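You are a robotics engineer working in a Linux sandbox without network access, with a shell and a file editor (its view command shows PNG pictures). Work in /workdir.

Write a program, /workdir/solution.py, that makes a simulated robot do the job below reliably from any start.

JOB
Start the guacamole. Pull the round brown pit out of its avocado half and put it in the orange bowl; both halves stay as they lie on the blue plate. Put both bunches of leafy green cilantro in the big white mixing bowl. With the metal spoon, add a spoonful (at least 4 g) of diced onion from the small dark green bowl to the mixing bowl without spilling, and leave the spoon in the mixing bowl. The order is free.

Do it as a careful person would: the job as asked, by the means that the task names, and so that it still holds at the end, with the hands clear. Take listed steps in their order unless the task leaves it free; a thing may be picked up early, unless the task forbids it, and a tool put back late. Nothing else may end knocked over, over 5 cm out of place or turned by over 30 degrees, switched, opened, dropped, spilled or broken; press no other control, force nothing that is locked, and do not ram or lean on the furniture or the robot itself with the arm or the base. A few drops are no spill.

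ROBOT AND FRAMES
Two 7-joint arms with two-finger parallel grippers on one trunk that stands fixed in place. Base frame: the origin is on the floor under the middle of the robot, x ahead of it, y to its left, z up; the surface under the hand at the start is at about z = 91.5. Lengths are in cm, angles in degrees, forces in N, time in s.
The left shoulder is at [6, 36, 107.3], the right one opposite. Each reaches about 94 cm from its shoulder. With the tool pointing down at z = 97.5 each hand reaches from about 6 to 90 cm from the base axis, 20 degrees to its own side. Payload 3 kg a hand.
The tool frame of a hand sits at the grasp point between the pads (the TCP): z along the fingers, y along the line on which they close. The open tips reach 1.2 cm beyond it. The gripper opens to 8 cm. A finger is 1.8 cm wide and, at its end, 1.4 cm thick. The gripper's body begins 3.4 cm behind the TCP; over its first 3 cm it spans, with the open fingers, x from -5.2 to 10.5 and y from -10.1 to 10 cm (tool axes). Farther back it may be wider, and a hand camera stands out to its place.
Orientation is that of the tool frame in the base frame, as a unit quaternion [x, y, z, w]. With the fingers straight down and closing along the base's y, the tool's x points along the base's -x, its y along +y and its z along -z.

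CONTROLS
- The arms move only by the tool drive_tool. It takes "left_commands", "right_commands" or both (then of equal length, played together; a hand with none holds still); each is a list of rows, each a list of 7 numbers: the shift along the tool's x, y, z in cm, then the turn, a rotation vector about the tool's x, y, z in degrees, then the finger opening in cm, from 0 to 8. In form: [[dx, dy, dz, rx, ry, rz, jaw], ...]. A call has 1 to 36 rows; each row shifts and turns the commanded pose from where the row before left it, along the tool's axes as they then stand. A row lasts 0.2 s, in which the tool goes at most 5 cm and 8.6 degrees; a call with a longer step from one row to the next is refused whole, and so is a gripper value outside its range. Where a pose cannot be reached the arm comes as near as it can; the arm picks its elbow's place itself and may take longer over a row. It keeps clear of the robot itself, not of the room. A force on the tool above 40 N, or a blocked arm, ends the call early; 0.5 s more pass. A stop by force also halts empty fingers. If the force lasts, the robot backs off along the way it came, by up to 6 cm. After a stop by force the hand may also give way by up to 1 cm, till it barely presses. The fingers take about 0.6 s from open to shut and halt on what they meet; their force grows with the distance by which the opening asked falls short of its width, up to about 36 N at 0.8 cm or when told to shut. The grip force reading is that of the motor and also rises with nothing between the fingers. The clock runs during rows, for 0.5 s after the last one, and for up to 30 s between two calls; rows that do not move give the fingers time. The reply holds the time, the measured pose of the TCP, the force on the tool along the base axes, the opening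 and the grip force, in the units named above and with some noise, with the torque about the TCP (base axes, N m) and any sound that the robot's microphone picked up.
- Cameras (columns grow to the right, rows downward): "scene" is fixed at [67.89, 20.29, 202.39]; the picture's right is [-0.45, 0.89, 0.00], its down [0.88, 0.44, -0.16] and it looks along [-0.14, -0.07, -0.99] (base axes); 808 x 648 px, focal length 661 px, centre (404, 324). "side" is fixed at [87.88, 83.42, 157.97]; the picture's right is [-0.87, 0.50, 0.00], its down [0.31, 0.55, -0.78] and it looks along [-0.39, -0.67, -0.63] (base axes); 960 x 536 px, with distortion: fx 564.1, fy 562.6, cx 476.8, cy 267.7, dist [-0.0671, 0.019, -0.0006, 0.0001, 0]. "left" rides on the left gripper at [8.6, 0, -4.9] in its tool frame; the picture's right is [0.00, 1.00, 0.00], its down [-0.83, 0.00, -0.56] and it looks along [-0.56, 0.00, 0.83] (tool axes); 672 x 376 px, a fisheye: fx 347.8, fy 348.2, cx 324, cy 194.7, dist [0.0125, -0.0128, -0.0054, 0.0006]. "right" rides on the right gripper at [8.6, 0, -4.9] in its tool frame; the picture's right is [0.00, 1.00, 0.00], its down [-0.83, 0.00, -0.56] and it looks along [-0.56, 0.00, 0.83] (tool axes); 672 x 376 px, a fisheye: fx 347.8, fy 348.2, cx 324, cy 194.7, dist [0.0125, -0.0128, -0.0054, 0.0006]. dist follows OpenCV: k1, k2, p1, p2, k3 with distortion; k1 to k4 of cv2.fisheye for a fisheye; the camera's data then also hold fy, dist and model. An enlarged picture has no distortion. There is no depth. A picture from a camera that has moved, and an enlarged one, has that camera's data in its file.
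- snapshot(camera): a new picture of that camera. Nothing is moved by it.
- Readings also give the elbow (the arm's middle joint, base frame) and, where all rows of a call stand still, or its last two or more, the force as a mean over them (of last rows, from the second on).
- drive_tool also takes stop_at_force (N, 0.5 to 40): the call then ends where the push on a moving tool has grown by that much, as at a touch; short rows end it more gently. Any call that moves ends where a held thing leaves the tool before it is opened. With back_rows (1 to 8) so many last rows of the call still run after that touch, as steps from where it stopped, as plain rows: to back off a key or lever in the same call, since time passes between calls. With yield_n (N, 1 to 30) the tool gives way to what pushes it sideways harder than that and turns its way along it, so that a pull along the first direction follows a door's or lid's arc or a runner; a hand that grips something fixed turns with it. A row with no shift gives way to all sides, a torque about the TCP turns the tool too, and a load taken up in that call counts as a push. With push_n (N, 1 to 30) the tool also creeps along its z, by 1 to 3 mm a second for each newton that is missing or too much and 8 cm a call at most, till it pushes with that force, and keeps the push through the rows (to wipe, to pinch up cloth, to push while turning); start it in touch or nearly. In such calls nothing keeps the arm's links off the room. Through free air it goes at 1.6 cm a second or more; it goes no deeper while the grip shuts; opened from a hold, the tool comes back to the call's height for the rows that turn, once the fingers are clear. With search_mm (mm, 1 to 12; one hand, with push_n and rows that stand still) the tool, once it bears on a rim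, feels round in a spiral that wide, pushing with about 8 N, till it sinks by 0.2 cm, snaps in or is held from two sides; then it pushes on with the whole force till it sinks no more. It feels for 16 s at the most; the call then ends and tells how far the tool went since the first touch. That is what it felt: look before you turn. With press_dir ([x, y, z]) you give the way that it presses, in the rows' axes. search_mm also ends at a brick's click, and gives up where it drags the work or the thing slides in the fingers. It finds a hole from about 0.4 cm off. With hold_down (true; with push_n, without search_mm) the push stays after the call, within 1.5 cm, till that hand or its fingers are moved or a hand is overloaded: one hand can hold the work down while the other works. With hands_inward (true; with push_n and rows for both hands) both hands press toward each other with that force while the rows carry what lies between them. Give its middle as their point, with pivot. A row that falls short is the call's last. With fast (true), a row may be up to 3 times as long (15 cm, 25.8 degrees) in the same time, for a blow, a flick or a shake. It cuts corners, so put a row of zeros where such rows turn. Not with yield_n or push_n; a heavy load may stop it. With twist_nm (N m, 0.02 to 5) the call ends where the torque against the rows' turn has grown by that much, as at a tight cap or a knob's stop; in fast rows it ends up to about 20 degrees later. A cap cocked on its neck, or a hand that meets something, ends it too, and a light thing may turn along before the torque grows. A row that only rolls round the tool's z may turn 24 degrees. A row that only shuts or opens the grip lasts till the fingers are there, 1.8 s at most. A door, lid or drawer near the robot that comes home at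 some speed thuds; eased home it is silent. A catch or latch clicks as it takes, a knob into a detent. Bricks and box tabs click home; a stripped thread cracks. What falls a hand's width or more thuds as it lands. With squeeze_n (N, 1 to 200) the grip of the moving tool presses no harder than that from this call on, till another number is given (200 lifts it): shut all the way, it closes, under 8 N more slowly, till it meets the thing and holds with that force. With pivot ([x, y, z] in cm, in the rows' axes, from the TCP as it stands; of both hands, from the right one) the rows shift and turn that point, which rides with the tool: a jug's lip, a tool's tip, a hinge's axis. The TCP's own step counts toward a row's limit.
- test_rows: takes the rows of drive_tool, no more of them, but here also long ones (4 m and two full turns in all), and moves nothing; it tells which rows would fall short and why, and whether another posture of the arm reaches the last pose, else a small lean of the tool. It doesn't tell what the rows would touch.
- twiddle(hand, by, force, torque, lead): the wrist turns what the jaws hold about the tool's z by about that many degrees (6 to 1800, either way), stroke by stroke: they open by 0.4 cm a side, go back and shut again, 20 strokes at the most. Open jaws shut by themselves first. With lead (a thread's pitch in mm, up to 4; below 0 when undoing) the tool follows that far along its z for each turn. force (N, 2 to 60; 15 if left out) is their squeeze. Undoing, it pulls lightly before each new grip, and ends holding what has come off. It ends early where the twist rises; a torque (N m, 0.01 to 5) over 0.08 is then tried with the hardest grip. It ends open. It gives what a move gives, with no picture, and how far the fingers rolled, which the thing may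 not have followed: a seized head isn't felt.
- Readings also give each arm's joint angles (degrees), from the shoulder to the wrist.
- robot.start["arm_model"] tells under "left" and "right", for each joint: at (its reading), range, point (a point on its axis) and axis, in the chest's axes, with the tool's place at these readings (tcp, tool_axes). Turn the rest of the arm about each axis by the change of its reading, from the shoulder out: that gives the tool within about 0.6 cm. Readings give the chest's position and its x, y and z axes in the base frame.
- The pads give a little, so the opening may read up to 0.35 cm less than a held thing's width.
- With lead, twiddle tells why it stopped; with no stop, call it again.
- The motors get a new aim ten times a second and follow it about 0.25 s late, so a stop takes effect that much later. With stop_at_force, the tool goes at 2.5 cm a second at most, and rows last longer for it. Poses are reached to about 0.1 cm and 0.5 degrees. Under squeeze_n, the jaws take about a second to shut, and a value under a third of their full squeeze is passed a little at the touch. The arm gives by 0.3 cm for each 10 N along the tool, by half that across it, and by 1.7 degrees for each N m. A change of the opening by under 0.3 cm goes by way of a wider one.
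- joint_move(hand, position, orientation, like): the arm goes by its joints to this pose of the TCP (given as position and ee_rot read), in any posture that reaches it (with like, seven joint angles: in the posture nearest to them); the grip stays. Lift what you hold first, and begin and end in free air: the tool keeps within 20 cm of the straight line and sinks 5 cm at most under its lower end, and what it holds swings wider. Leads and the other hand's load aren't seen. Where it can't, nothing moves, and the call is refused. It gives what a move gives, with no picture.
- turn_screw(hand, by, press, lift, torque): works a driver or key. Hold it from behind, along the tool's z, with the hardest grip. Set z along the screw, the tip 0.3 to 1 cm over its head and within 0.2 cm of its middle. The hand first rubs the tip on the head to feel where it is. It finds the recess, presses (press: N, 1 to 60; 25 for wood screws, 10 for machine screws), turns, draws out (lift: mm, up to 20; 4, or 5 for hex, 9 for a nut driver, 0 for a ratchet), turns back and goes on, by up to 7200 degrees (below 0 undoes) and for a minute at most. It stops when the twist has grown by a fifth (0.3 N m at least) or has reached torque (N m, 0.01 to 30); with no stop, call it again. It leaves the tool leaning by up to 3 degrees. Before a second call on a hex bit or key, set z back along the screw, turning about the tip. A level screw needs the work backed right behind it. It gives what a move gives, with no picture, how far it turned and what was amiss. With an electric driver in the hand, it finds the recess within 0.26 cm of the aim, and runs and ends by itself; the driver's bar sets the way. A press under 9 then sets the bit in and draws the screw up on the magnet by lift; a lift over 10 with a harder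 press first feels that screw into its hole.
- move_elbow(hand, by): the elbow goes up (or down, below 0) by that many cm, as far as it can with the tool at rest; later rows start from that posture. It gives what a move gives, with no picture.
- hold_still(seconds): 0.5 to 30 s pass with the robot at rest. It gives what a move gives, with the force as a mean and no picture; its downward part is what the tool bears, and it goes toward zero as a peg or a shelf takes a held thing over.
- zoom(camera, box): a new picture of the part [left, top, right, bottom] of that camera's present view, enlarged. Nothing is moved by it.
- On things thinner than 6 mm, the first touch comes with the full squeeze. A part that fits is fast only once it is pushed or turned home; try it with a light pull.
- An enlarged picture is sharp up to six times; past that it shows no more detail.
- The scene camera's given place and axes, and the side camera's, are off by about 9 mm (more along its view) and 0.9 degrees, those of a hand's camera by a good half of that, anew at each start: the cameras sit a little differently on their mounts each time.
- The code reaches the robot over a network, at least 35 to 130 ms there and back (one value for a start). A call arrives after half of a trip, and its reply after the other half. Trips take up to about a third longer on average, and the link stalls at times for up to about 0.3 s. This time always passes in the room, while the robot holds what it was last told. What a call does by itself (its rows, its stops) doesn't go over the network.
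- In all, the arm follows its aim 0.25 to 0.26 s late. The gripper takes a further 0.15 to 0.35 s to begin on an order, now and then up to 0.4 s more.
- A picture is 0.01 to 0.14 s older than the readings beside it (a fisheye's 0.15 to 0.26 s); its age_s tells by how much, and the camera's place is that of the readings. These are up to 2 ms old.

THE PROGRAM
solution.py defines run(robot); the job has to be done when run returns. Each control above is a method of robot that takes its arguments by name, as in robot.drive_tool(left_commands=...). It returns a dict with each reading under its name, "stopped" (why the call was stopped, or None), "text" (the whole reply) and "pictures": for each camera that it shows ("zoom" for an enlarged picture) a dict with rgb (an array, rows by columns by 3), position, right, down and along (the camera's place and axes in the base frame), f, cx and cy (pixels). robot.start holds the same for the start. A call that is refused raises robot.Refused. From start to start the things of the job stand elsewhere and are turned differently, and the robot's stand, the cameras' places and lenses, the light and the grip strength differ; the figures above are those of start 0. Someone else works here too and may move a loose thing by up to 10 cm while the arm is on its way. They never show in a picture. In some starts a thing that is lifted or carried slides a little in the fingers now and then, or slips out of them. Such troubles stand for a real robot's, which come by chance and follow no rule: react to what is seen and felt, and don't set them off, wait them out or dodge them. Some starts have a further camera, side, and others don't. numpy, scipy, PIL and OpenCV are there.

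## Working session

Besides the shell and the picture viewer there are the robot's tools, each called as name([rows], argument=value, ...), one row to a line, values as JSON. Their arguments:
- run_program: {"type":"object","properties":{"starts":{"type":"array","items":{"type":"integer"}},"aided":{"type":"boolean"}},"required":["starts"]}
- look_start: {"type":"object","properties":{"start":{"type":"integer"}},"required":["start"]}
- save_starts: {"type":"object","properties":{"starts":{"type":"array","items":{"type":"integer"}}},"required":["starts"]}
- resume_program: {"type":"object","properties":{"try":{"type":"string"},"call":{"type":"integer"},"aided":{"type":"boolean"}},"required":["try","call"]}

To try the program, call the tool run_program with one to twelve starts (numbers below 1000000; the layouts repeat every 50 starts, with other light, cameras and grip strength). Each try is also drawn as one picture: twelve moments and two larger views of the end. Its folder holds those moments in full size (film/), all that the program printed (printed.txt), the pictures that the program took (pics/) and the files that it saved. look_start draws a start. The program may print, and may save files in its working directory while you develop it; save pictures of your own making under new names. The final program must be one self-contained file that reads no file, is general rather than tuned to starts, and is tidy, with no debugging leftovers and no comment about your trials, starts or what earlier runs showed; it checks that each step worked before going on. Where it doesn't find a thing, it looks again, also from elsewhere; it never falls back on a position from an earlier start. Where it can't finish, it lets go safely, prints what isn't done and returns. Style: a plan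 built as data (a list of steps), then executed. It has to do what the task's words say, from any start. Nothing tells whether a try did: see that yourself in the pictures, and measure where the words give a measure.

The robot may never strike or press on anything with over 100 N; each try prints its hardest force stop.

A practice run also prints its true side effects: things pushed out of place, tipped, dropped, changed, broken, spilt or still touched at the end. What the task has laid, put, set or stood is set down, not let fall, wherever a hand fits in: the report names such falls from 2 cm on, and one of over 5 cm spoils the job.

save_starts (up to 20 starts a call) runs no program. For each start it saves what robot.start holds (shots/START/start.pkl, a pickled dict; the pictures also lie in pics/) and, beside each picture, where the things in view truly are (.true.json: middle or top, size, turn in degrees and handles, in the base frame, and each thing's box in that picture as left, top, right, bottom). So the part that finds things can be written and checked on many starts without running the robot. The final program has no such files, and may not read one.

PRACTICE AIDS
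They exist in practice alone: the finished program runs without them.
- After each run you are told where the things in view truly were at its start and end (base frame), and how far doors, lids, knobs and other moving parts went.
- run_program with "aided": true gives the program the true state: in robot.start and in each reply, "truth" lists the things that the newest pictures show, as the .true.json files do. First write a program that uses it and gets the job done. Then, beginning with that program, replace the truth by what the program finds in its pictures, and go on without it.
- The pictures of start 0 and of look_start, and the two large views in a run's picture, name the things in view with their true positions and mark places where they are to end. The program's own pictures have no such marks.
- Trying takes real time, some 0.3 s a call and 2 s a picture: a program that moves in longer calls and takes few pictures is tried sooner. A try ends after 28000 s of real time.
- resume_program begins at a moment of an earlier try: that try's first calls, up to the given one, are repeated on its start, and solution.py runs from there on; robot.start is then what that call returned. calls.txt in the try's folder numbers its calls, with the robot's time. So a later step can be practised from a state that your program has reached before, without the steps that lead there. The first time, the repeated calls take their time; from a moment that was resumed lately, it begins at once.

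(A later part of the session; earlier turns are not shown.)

View /tmp/m.png

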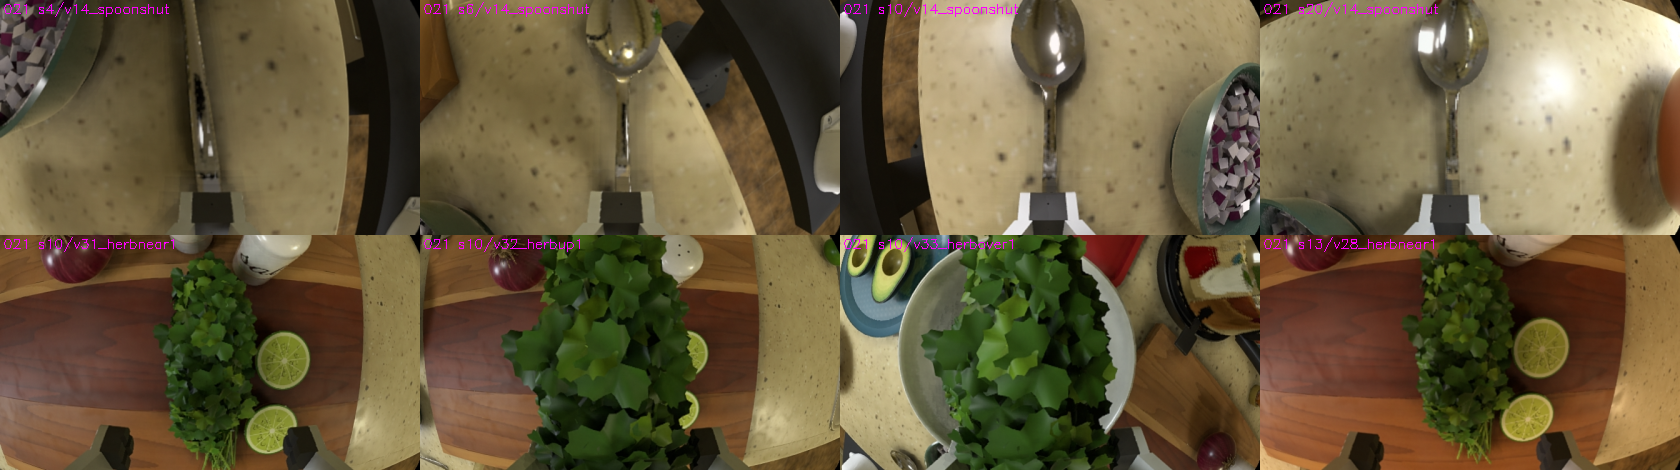

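```bash
cd /workdir; cat src/a_base.py; cat src/c_hand.py
```

```text
import cv2
import numpy as np
from scipy import ndimage, optimize, signal
from scipy.interpolate import PchipInterpolator
from scipy.spatial.transform import Rotation

# Lengths are in cm, angles in degrees, forces in N.
COUNTER = 91.5
SAFE_Z = COUNTER + 18
CAMERA_AT = np.array([8.6, 0.0, -4.9])
CAMERA_TILT = 34.0


class Failed(Exception):
    """A step did not work; the text says what was seen or felt."""


# ---------------------------------------------------------------- geometry

def up(z):
    return np.array([0.0, 0.0, z])


def at_height(point, z):
    return np.array([point[0], point[1], z])


def heading(angle):
    return np.array([np.cos(np.radians(angle)), np.sin(np.radians(angle)), 0.0])


def bearing(vector):
    return np.degrees(np.arctan2(vector[1], vector[0]))


def wrap(angle):
    return (angle + 180) % 360 - 180


def apart(a, b):
    return np.hypot(a[0] - b[0], a[1] - b[1])


def axes(yaw, dip=0.0, roll=0.0):
    """Axes whose x points along yaw and dips below the level."""
    return Rotation.from_euler("ZYX", [yaw, dip, roll], degrees=True).as_matrix()


def tool_axes(yaw, tilt):
    """Fingers down, the camera's side toward yaw, the tips leaning that way by tilt."""
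    return axes(yaw, -tilt, 180)


def ramp(rows):
    """Fractions of a move of so many full rows, with a soft start and end."""
    rows = max(1, int(np.ceil(rows)))
    speed = np.convolve(np.ones(rows), np.ones(min(rows, 4)))
    return np.cumsum(speed) / speed.sum()


def smooth_path(points, rows):
    """Rows along a curve through points given as (ahead, height, dip)."""
    points = np.array(points, float)
    lengths = np.linalg.norm(np.diff(points, axis=0) * [1, 1, 0.1], axis=1)
    knots = np.r_[0, np.cumsum(lengths)]
    return PchipInterpolator(knots, points)(ramp(rows) * knots[-1])


# ---------------------------------------------------------------- pictures

class Picture:
    """A picture with its camera's lens and place."""

    def __init__(self, data):
        self.rgb = data["rgb"]
        self.position = np.array(data["position"], float)
        self.axes = np.array([data["right"], data["down"], data["along"]], float).T
        self.focal = np.array([data["f"], data.get("fy", data["f"])])
        self.centre = np.array([data["cx"], data["cy"]])
        self.fisheye = np.array(data["dist"], float) if data.get("model") == "fisheye" else None

    def project(self, points):
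        x, y, z = np.moveaxis((np.asarray(points) - self.position) @ self.axes, -1, 0)
        if self.fisheye is None:
            scale = 1 / np.maximum(z, 1e-3)
        else:
            radius = np.hypot(x, y) + 1e-9
            angle = np.minimum(np.arctan2(radius, z), 1.3)
            scale = angle * np.polyval([*self.fisheye[::-1], 1], angle ** 2) / radius
        return np.stack([x * scale, y * scale], -1) * self.focal + self.centre

    def sees(self, points):
        pixels = self.project(points)
        return np.all((pixels > 1) & (pixels < np.array(self.rgb.shape[1::-1]) - 2), axis=-1)


class Flat:
    """A picture redrawn to scale on a square of a plane; columns run along the plane's x."""

    def __init__(self, picture, centre, reach, scale, plane=np.eye(3)):
        self.centre, self.scale, self.plane = np.array(centre, float), scale, plane
        self.half = int(reach * scale)
        rows, columns = np.indices((2 * self.half + 1,) * 2)
        self.points = self.point(columns, rows)
        self.radius = np.hypot(rows - self.half, columns - self.half) / scale
        pixels = picture.project(self.points).astype(np.float32)
        self.valid = picture.sees(self.points)
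        self.rgb = cv2.remap(picture.rgb, pixels, None, cv2.INTER_CUBIC,
                             borderMode=cv2.BORDER_REPLICATE)

    def point(self, column, row):
        offset = (np.stack([column, row], -1) - self.half) / self.scale
        return self.centre + offset @ self.plane[:, :2].T

    def blur(self, image, cm):
        return cv2.GaussianBlur(image.astype(np.float32), (0, 0), cm * self.scale)

    def hsv(self, cm=0.08):
        """Hue in degrees, saturation and value up to 1."""
        return cv2.split(cv2.cvtColor(self.blur(self.rgb, cm) / 255, cv2.COLOR_RGB2HSV))


# ---------------------------------------------------------------- hands

class Hand:
    """One arm with its gripper and camera. Poses are (position, yaw, tilt), see tool_axes."""

    def __init__(self, robot, side):
        self.robot, self.side = robot, side
        self.sign = 1 if side == "left" else -1
        self.shoulder = (np.array(robot.start["chest position"], float)
                         + robot.start["arm_model"][side]["point"][0])
        self.reply = robot.start
        self.position, self.axes = self.measured()
        self.jaw = 8.0
        self.mount = None

    def reading(self, name):
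        return self.reply[f"{self.side}_{name}"]

    def measured(self):
        return (np.array(self.reading("position"), float),
                Rotation.from_quat(self.reading("ee_rot")).as_matrix())

    @property
    def width(self):
        return self.reading("gripper_width")

    @property
    def tilt(self):
        return np.degrees(np.arcsin(self.axes[2, 0]))

    @property
    def yaw(self):
        """The present yaw, counted through whole turns of the wrist."""
        rough = self.outward(self.position) + self.sign * (self.reading("joint angles")[6] + 180)
        return rough + wrap(bearing(self.axes[:, 1]) + 90 - rough)

    def outward(self, point):
        return bearing(point - self.shoulder)

    def wound(self, point, yaw, tilt):
        """The same yaw, wound the way that lies within the wrist's range."""
        split = -45 + 0.7 * max(tilt, 0)
        turn = (self.sign * (yaw - self.outward(point)) - split) % 360 + split
        return self.outward(point) + self.sign * turn

    def tilt_to_reach(self, point):
        """The least outward tilt with which the arm reaches the point with some slack."""
        out, rise = apart(point, self.shoulder), point[2] - self.shoulder[2]
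        for tilt in range(0, 45):
            s, c = np.sin(np.radians(tilt)), np.cos(np.radians(tilt))
            if np.hypot(out * s - rise * c - 20.7, out * c + rise * s - 8.8) < 70.3:
                break
        return tilt

    def rows(self, path):
        rows, (position, frame) = [], (self.position, self.axes)
        for goal, goal_frame in path:
            turn = Rotation.from_matrix(frame.T @ goal_frame).as_rotvec(degrees=True)
            rows.append([float(v) for v in (*(frame.T @ (goal - position)), *turn, self.jaw)])
            position, frame = goal, goal_frame
        return rows

    def follow(self, path, **options):
        """Drives through (position, axes) poses. Returns True if a touch asked for ended it."""
        for first in range(0, len(path), 36):
            part = path[first:first + 36]
            self.reply = self.robot.drive_tool(**{f"{self.side}_commands": self.rows(part)},
                                               **options)
            self.position, self.axes = part[-1]
            stopped = self.reply["stopped"]
            short = any("out of reach" in key for key in self.reply)
            if stopped or short:
                self.position, self.axes = self.measured()
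            if stopped and "as much as was asked" in stopped:
                return True
            if stopped:
                raise Failed(f"the {self.side} hand {stopped}")
            if short and np.linalg.norm(self.position - path[-1][0]) > 1:
                raise Failed(f"the {self.side} hand can't reach {np.round(path[-1][0])}")
        return False

    def line(self, goal, yaw, tilt, step):
        start, yaw0, tilt0 = self.position, self.yaw, self.tilt
        turn = np.hypot(yaw - yaw0, tilt - tilt0)
        rows = max(np.linalg.norm(goal - start) / step, turn / 7.5)
        return [(start + (goal - start) * f,
                 tool_axes(yaw0 + (yaw - yaw0) * f, tilt0 + (tilt - tilt0) * f))
                for f in ramp(rows)]

    def move(self, goal, yaw=None, tilt=None, step=4.0, **options):
        """A straight move, at most step cm a row, that turns the wrist the short way."""
        yaw = self.yaw if yaw is None else self.yaw + wrap(yaw - self.yaw)
        return self.follow(self.line(goal, yaw, self.tilt if tilt is None else tilt, step),
                           **options)

    def travel(self, goal, yaw, tilt, step=4.0):
        """A move over everything on the counter, with the wrist wound to suit the goal."""
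        if self.position[2] < SAFE_Z - 1:
            self.move(at_height(self.position, SAFE_Z), step=step)
        above = at_height(goal, max(goal[2], SAFE_Z))
        path = self.line(above, self.wound(goal, yaw, tilt), tilt, step)
        if goal[2] < above[2]:
            path += [(above + (goal - above) * f, path[-1][1])
                     for f in ramp((above[2] - goal[2]) / step)]
        self.follow(path + path[-1:])

    def settle(self):
        """Takes out what is left between the commanded and the measured pose."""
        goal = self.position, self.axes
        self.position, self.axes = self.measured()
        self.follow([goal, goal])

    def lower(self, z, force, step=0.4):
        """Goes straight down to z or until it touches. Returns True at a touch."""
        return self.move(at_height(self.position, z), step=step, stop_at_force=force)

    def open(self, jaw=8.0):
        self.jaw = min(jaw, 8.0)
        self.follow([(self.position, self.axes)])

    def close(self, force=200):
        """Shuts the fingers on whatever is there and returns its width."""
        self.jaw = 0.0
        for _ in range(4):
            before = self.width
            try:
                self.follow([(self.position, self.axes)], squeeze_n=force)
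            except Failed:
                continue
            if abs(self.width - before) < 0.1:
                break
        return self.width

    def park(self):
        self.travel(self.shoulder + [29, 12 * self.sign, 19], 180, 0)

    def aim(self, target, yaw, tilt, distance):
        """Travels to where the camera looks at the target from that distance."""
        sight = tool_axes(yaw, tilt - CAMERA_TILT)[:, 2]
        self.travel(target - sight * distance - tool_axes(yaw, tilt) @ CAMERA_AT, yaw, tilt)

    def corrected(self, data):
        picture = Picture(data)
        if self.mount is not None:
            frame = self.measured()[1]
            picture.position += frame @ self.mount[:3]
            picture.axes = Rotation.from_rotvec(frame @ self.mount[3:]).as_matrix() @ picture.axes
        return picture

    def look(self):
        return self.corrected(self.robot.snapshot(camera=self.side)["pictures"][self.side])

    def look_closely(self, point, reach):
        """An enlarged picture of what lies within reach cm of the point."""
        wide = self.look()
        half = min(180, wide.focal[0] * reach / np.linalg.norm(point - wide.position))
        limit = np.array(wide.rgb.shape[1::-1]) - half
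        middle = np.clip(wide.project(point), half, limit)
        box = [int(v) for v in (*(middle - half), *(middle + half))]
        return self.corrected(self.robot.zoom(camera=self.side, box=box)["pictures"]["zoom"])
```

```bash
cd /workdir; cat dev/stub.py; cat dev/pk.py; cat dev/truth.py; ls runs; ls runs/021_start2
```

```text
# truth-driven walk through the job; saves each picture with the truth
import pickle
class Rec:
    def __init__(s,robot): s.r=robot; s.start=robot.start; s.Refused=robot.Refused; s.T={}; s.n=0; s.tag='x'; s.read=robot.start
    def __getattr__(s,k):
        f=getattr(s.r,k)
        def call(**kw):
            r=f(**kw)
            if 'left_position' in r: s.read=r
            if k in('snapshot','zoom'):
                T=r.get('truth') or []
                if isinstance(T,dict): T=T['things']
                new={}
                for t in T: new.setdefault(t['name'],[]).append(t)
                s.T.update(new); s.n+=1
                p=list(r['pictures'].values())[0]
                pickle.dump({'pic':{**p,'rgb':cv2.imencode('.png',p['rgb'])[1]},'cam':kw['camera'],'T':dict(s.T),'read':{a:b for a,b in s.read.items() if a.startswith(('left_','right_'))}},open(f'v{s.n:02d}_{s.tag}{"_z" if k=="zoom" else ""}.pk','wb'))
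            return r
        return call
def run(robot):
    r=Rec(robot); L,R=Hand(r,'left'),Hand(r,'right')
    def scene(tag): r.tag=tag; r.snapshot(camera='scene')
    def look(h,tag): r.tag=tag; return h.look()
    def pos(n,i=0): return np.array(r.T[n][i]['centre'])
    def say(h,t): print(file=open('log.txt','a'),*(lambda *a:a)(t,h.reply['time_s'],h.measured()[0],'w',h.width,'F',h.reading('force'),np.round(h.reading('joint angles')).astype(int)))
    L.park(); R.park(); scene('scene')
    mix=at_height(pos('mixing bowl'),COUNTER); on=at_height(pos('onion prep bowl'),COUNTER)
    near=lambda p: min((L,R),key=lambda h:apart(h.shoulder,p))
    def calib(h,t):
        for i,(turn,tilt) in enumerate(((180,0),(100,17),(20,34))):
            h.aim(t,h.outward(t)+h.sign*turn,tilt,28); look(h,f'cal{h.side}{i}')
    h=near(mix); calib(h,on)
    cil=(pos('cilantro bunch',0)+pos('cilantro bunch',1))/2; hc=near(cil)
    def cost(a):
        ok=abs(wrap(a-bearing(mix-on)))<=75 and apart(on-22*heading(a),h.shoulder)>40 and all((g.sign*(a-g.outward(p))+3)%360<290 for g,p in((h,on),(h,mix),(hc,mix)))
        return abs(wrap(a-hc.outward(mix)))+1000*(not ok)
    psi=min(range(-180,180,2),key=cost); print('psi',psi)
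    def easy(g,p,yaw): return g.outward(p)+g.sign*np.clip(g.sign*(g.wound(p,yaw,0)-g.outward(p)),-20,290)
    def pit():
        p=pos('avocado pit'); yaw=bearing(p-mix)+8
        t=h.sign*(h.wound(p,yaw,0)-h.outward(p)); yaw=h.outward(p)+h.sign*np.clip(t,-22,292)
        for k in range(4):
            h.jaw=4.2; h.travel(p+up(9),yaw,0); look(h,'pit9'); p=pos('avocado pit')
            h.move(p+up(3.6)); h.settle(); look(h,'pit3')
            touch=h.lower(p[2]+.3,3,.3); say(h,f'pit touch {touch}')
            h.move(h.position-up(.15+.1*k)); say(h,'press'); h.close(); say(h,'shut'); z=h.position[2]; look(h,'pitshut')
            h.move(h.position+up(2),step=.5); look(h,'pitup'); f=pos('unpitted avocado flesh'); print('flesh',f,'pit',pos('avocado pit'))
            if f[2]<94: break
            h.lower(z,3); h.open(4.2)
        o=pos('serving bowl'); h.travel(at_height(o,104),easy(h,o,h.yaw),0,2.5); look(h,'orange'); o=pos('serving bowl')
        h.move(at_height(o,98),step=2); t=h.lower(94,3); say(h,f'pit down {t}'); h.open(4.5); h.move(at_height(o,104)); look(h,'pitin')
    def spoon():
        c=at_height(pos('spoon'),COUNTER); yaw=r.T['spoon'][0]['yaw']
        h.jaw=3; h.aim(c,yaw,34,26); r.tag='spoonfar'; h.look_closely(c,13)
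        for k in range(3):
            c=at_height(pos('spoon'),COUNTER); yaw=r.T['spoon'][0]['yaw']; g=c-3*heading(yaw)+up(1.6)
            h.move(g+up(8),yaw,35); h.settle(); look(h,'spoonnear'); say(h,'spoon hover')
            if apart(c,pos('spoon'))<.2: break
            print('spoon moved',c,pos('spoon'))
        h.lower(g[2],4,.6); h.close(); say(h,'spoon shut'); look(h,'spoonshut')
        def P(o,a,z,dip,roll=0):
            F=axes(psi,dip,roll); return o+heading(psi)*a+up(z)+F@[-12.4,0,.3],F@tool_axes(0,35)
        on=at_height(pos('onion prep bowl'),COUNTER)
        h.travel(P(on,2,14,0)[0],psi,35,2.5); look(h,'onion'); say(h,'onion hover'); on=at_height(pos('onion prep bowl'),COUNTER)
        h.follow([P(on,*w) for w in smooth_path([(2,14,0),(-1,10,40),(-2,5.5,60)],10)]); h.settle()
        t=h.follow([P(on,*w) for w in smooth_path([(-2,5.5,60),(-1.4,2.4,58),(-.1,1.55,47),(1.4,1.7,35),(2.4,2.6,23),(2.5,4,12),(2.3,5.9,-3)],28)],stop_at_force=6); say(h,f'scooped {t}')
        h.follow([P(on,2.3,5.9,d,ro) for d,ro in ((-3,8),(-3,15),(-3,8),(-3,0),(-3,-8),(-3,-15),(-3,-8),(-3,0),(4,0),(11,0),(4,0),(-3,0))])
        h.move(P(on,2.3,12.3,-3)[0],step=1.2); look(h,'load'); m=at_height(pos('mixing bowl'),COUNTER)
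        h.move(P(m,2.5,12.3,-3)[0],step=1.2); look(h,'overmix'); m=at_height(pos('mixing bowl'),COUNTER)
        h.follow([P(m,*w) for w in smooth_path([(2.5,12.3,-3),(2,8,18),(1.2,5,31),(.3,3.2,42),(-.7,3,55),(-1.5,3.5,66)],22)],stop_at_force=6)
        h.follow([P(m,*w) for w in smooth_path([(-1.5,3.5,66),(0,10,40),(4,14,0)],10)])
        h.move(h.position+heading(psi+90*h.sign)*8); r.tag='count'; h.look_closely(m+up(1),7.5)
        h.move(P(m,3,14,0)[0])
        t=h.follow([P(m,*w) for w in smooth_path([(3,14,0),(3,7,24),(3,3,34),(3,1.3,37)],18)],stop_at_force=3); say(h,f'laid {t}')
        h.open(2.2); h.move(h.position+up(5),step=1); h.aim(m+up(3),psi,30,22); look(h,'spoonin'); print('spoon',r.T['spoon'][0]['centre'],r.T['spoon'][0]['tilt'])
    def herbs():
        if hc is not h: h.park(); calib(hc,cil)
        g=hc
        for k in range(2):
            B=sorted([b for b in r.T['cilantro bunch'] if apart(b['centre'],mix)>15],key=lambda b:apart(b['centre'],mix))
            c=np.array(B[0]['centre']); yaw=B[0]['yaw']+180
            side=heading(psi+90)*(3.2 if k==0 else -3.2); spot=mix+side-heading(psi)*2.5
            tilt=g.tilt_to_reach(spot+up(11)); gt=np.clip(tilt+7,20,35)
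            g.jaw=8; g.aim(cil if k==0 else c,yaw,34,24); look(g,f'herbfar{k}')
            def first(): return sorted([b for b in r.T['cilantro bunch'] if apart(b['centre'],mix)>15],key=lambda b:apart(b['centre'],mix))[0]
            for j in range(3):
                c=np.array(first()['centre']); yaw=first()['yaw']+180; wide=first()['size'][1]>6.5
                p=c+heading(yaw)*(-.6,-1.3)[wide]+heading(yaw+90)*(.3,2.3)[wide]
                g.move(at_height(p,105),yaw,gt); g.settle(); look(g,f'herbnear{k}')
                if apart(c,first()['centre'])<.3: break
                print('herb moved',c,first()['centre'])
            t=g.lower(97.4,3); say(g,f'herb down {t}'); g.move(g.position+up(.15)); g.close(5); say(g,'herb shut')
            g.move(at_height(g.position,110),step=1.5); look(g,f'herbup{k}')
            g.travel(at_height(spot,110),psi,max(g.tilt_to_reach(spot+up(18.5)),gt-20),2.5); look(g,f'herbover{k}'); scene(f'sceneover{k}'); say(g,'over')
            t=g.lower(99.5,3,.5); say(g,f'herb set {t}'); g.open(g.width+1.5); g.move(g.position-g.axes[:,2]*6+up(2),step=1.2)
            g.aim(mix+up(6),psi,45,22); look(g,f'herbin{k}'); print([(b['centre'],b['tilt']) for b in r.T['cilantro bunch']])
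    for f in (pit,spoon,herbs):
        try: f()
        except Failed as e:
            print('FAILED',f.__name__,e,h.reply['time_s'],h.measured()[0],hc.measured()[0]); scene('fail')
            for x in (L,R): say(x,x.side); x.open(); x.park()
    L.park(); R.park(); scene('end')
import pickle,cv2,sys,glob,numpy as np
def ldpk(f):
    d=pickle.load(open(f,'rb')); d['pic']['rgb']=cv2.imdecode(d['pic']['rgb'],1); return d
def sheet(ims,cols,w,out='/tmp/m.png',names=None):
    ims=[cv2.resize(np.ascontiguousarray(i),(w,int(i.shape[0]*w/i.shape[1])),interpolation=cv2.INTER_AREA if i.shape[1]>w else cv2.INTER_CUBIC) for i in ims]
    if names:
        for i,n in zip(ims,names): cv2.putText(i,n,(3,13),0,.45,(255,0,255),1)
    rows=[]
    for k in range(0,len(ims),cols):
        r=ims[k:k+cols]; h=max(i.shape[0] for i in r)
        r=[np.pad(i,((0,h-i.shape[0]),(0,0),(0,0))) for i in r]+[np.zeros((h,w,3),np.uint8)]*(cols-len(r))
        rows.append(np.hstack(r))
    cv2.imwrite(out,np.vstack(rows)[...,::-1])
if __name__=='__main__':
    fs=sys.argv[3:]; sheet([ldpk(f)['pic']['rgb'] for f in fs],int(sys.argv[1]),int(sys.argv[2]),names=[f.replace('runs/','').replace('_start',' s')[:-3] for f in fs])
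import json,pickle,glob,numpy as np
def load(s):
    d=pickle.load(open(f'/workdir/shots/{s}/start.pkl','rb'))
    T={}
    for c in d['pictures']:
        for t in json.load(open(f'/workdir/shots/{s}/pics/000_{c}.true.json'))['things']:
            T[(t['name'],tuple(t['centre']))]=t
    out={}
    for k in sorted(T): out.setdefault(k[0],[]).append(T[k])
    return d,out
004_start0
005_start0
006_start0
007_start0
008_start0
009_start0
010_start0
011_start0
012_start0
013_start0
014_start0
015_start0
016_start0
017_start0
018_start0
019_start0
020_start1
020_start5
021_start10
021_start13
021_start2
021_start20
021_start3
021_start4
021_start6
021_start7
calls.txt
film
film.png
log.txt
pics
printed.txt
solution.py
v01_scene.pk
v02_calleft0.pk
v03_calleft1.pk
v04_calleft2.pk
v05_pit9.pk
v06_pit3.pk
v07_pitshut.pk
v08_pitup.pk
v09_orange.pk
v10_pitin.pk
v11_spoonfar.pk
v12_spoonfar_z.pk
v13_spoonnear.pk
v14_spoonshut.pk
v15_onion.pk
v16_load.pk
v17_overmix.pk
v18_count.pk
v19_count_z.pk
v20_spoonin.pk
v21_calright0.pk
v22_calright1.pk
v23_calright2.pk
v24_herbfar0.pk
v25_herbnear0.pk
v26_herbup0.pk
v27_herbover0.pk
v28_sceneover0.pk
v29_herbin0.pk
v30_herbfar1.pk
v31_herbnear1.pk
v32_herbup1.pk
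v33_herbover1.pk
v34_sceneover1.pk
v35_herbin1.pk
v36_end.pk
```

```bash
cd /workdir; python3 dev/pk.py 3 640 runs/021_start{2,3,4,6,13,20}/v01_scene.pk; cp /tmp/m.png /tmp/m1.png; python3 dev/pk.py 4 480 runs/021_start3/v0[2-9]*.pk runs/021_start3/v1*.pk runs/021_start3/v20*.pk; cp /tmp/m.png /tmp/m2.png
```

```text
(no output)
```

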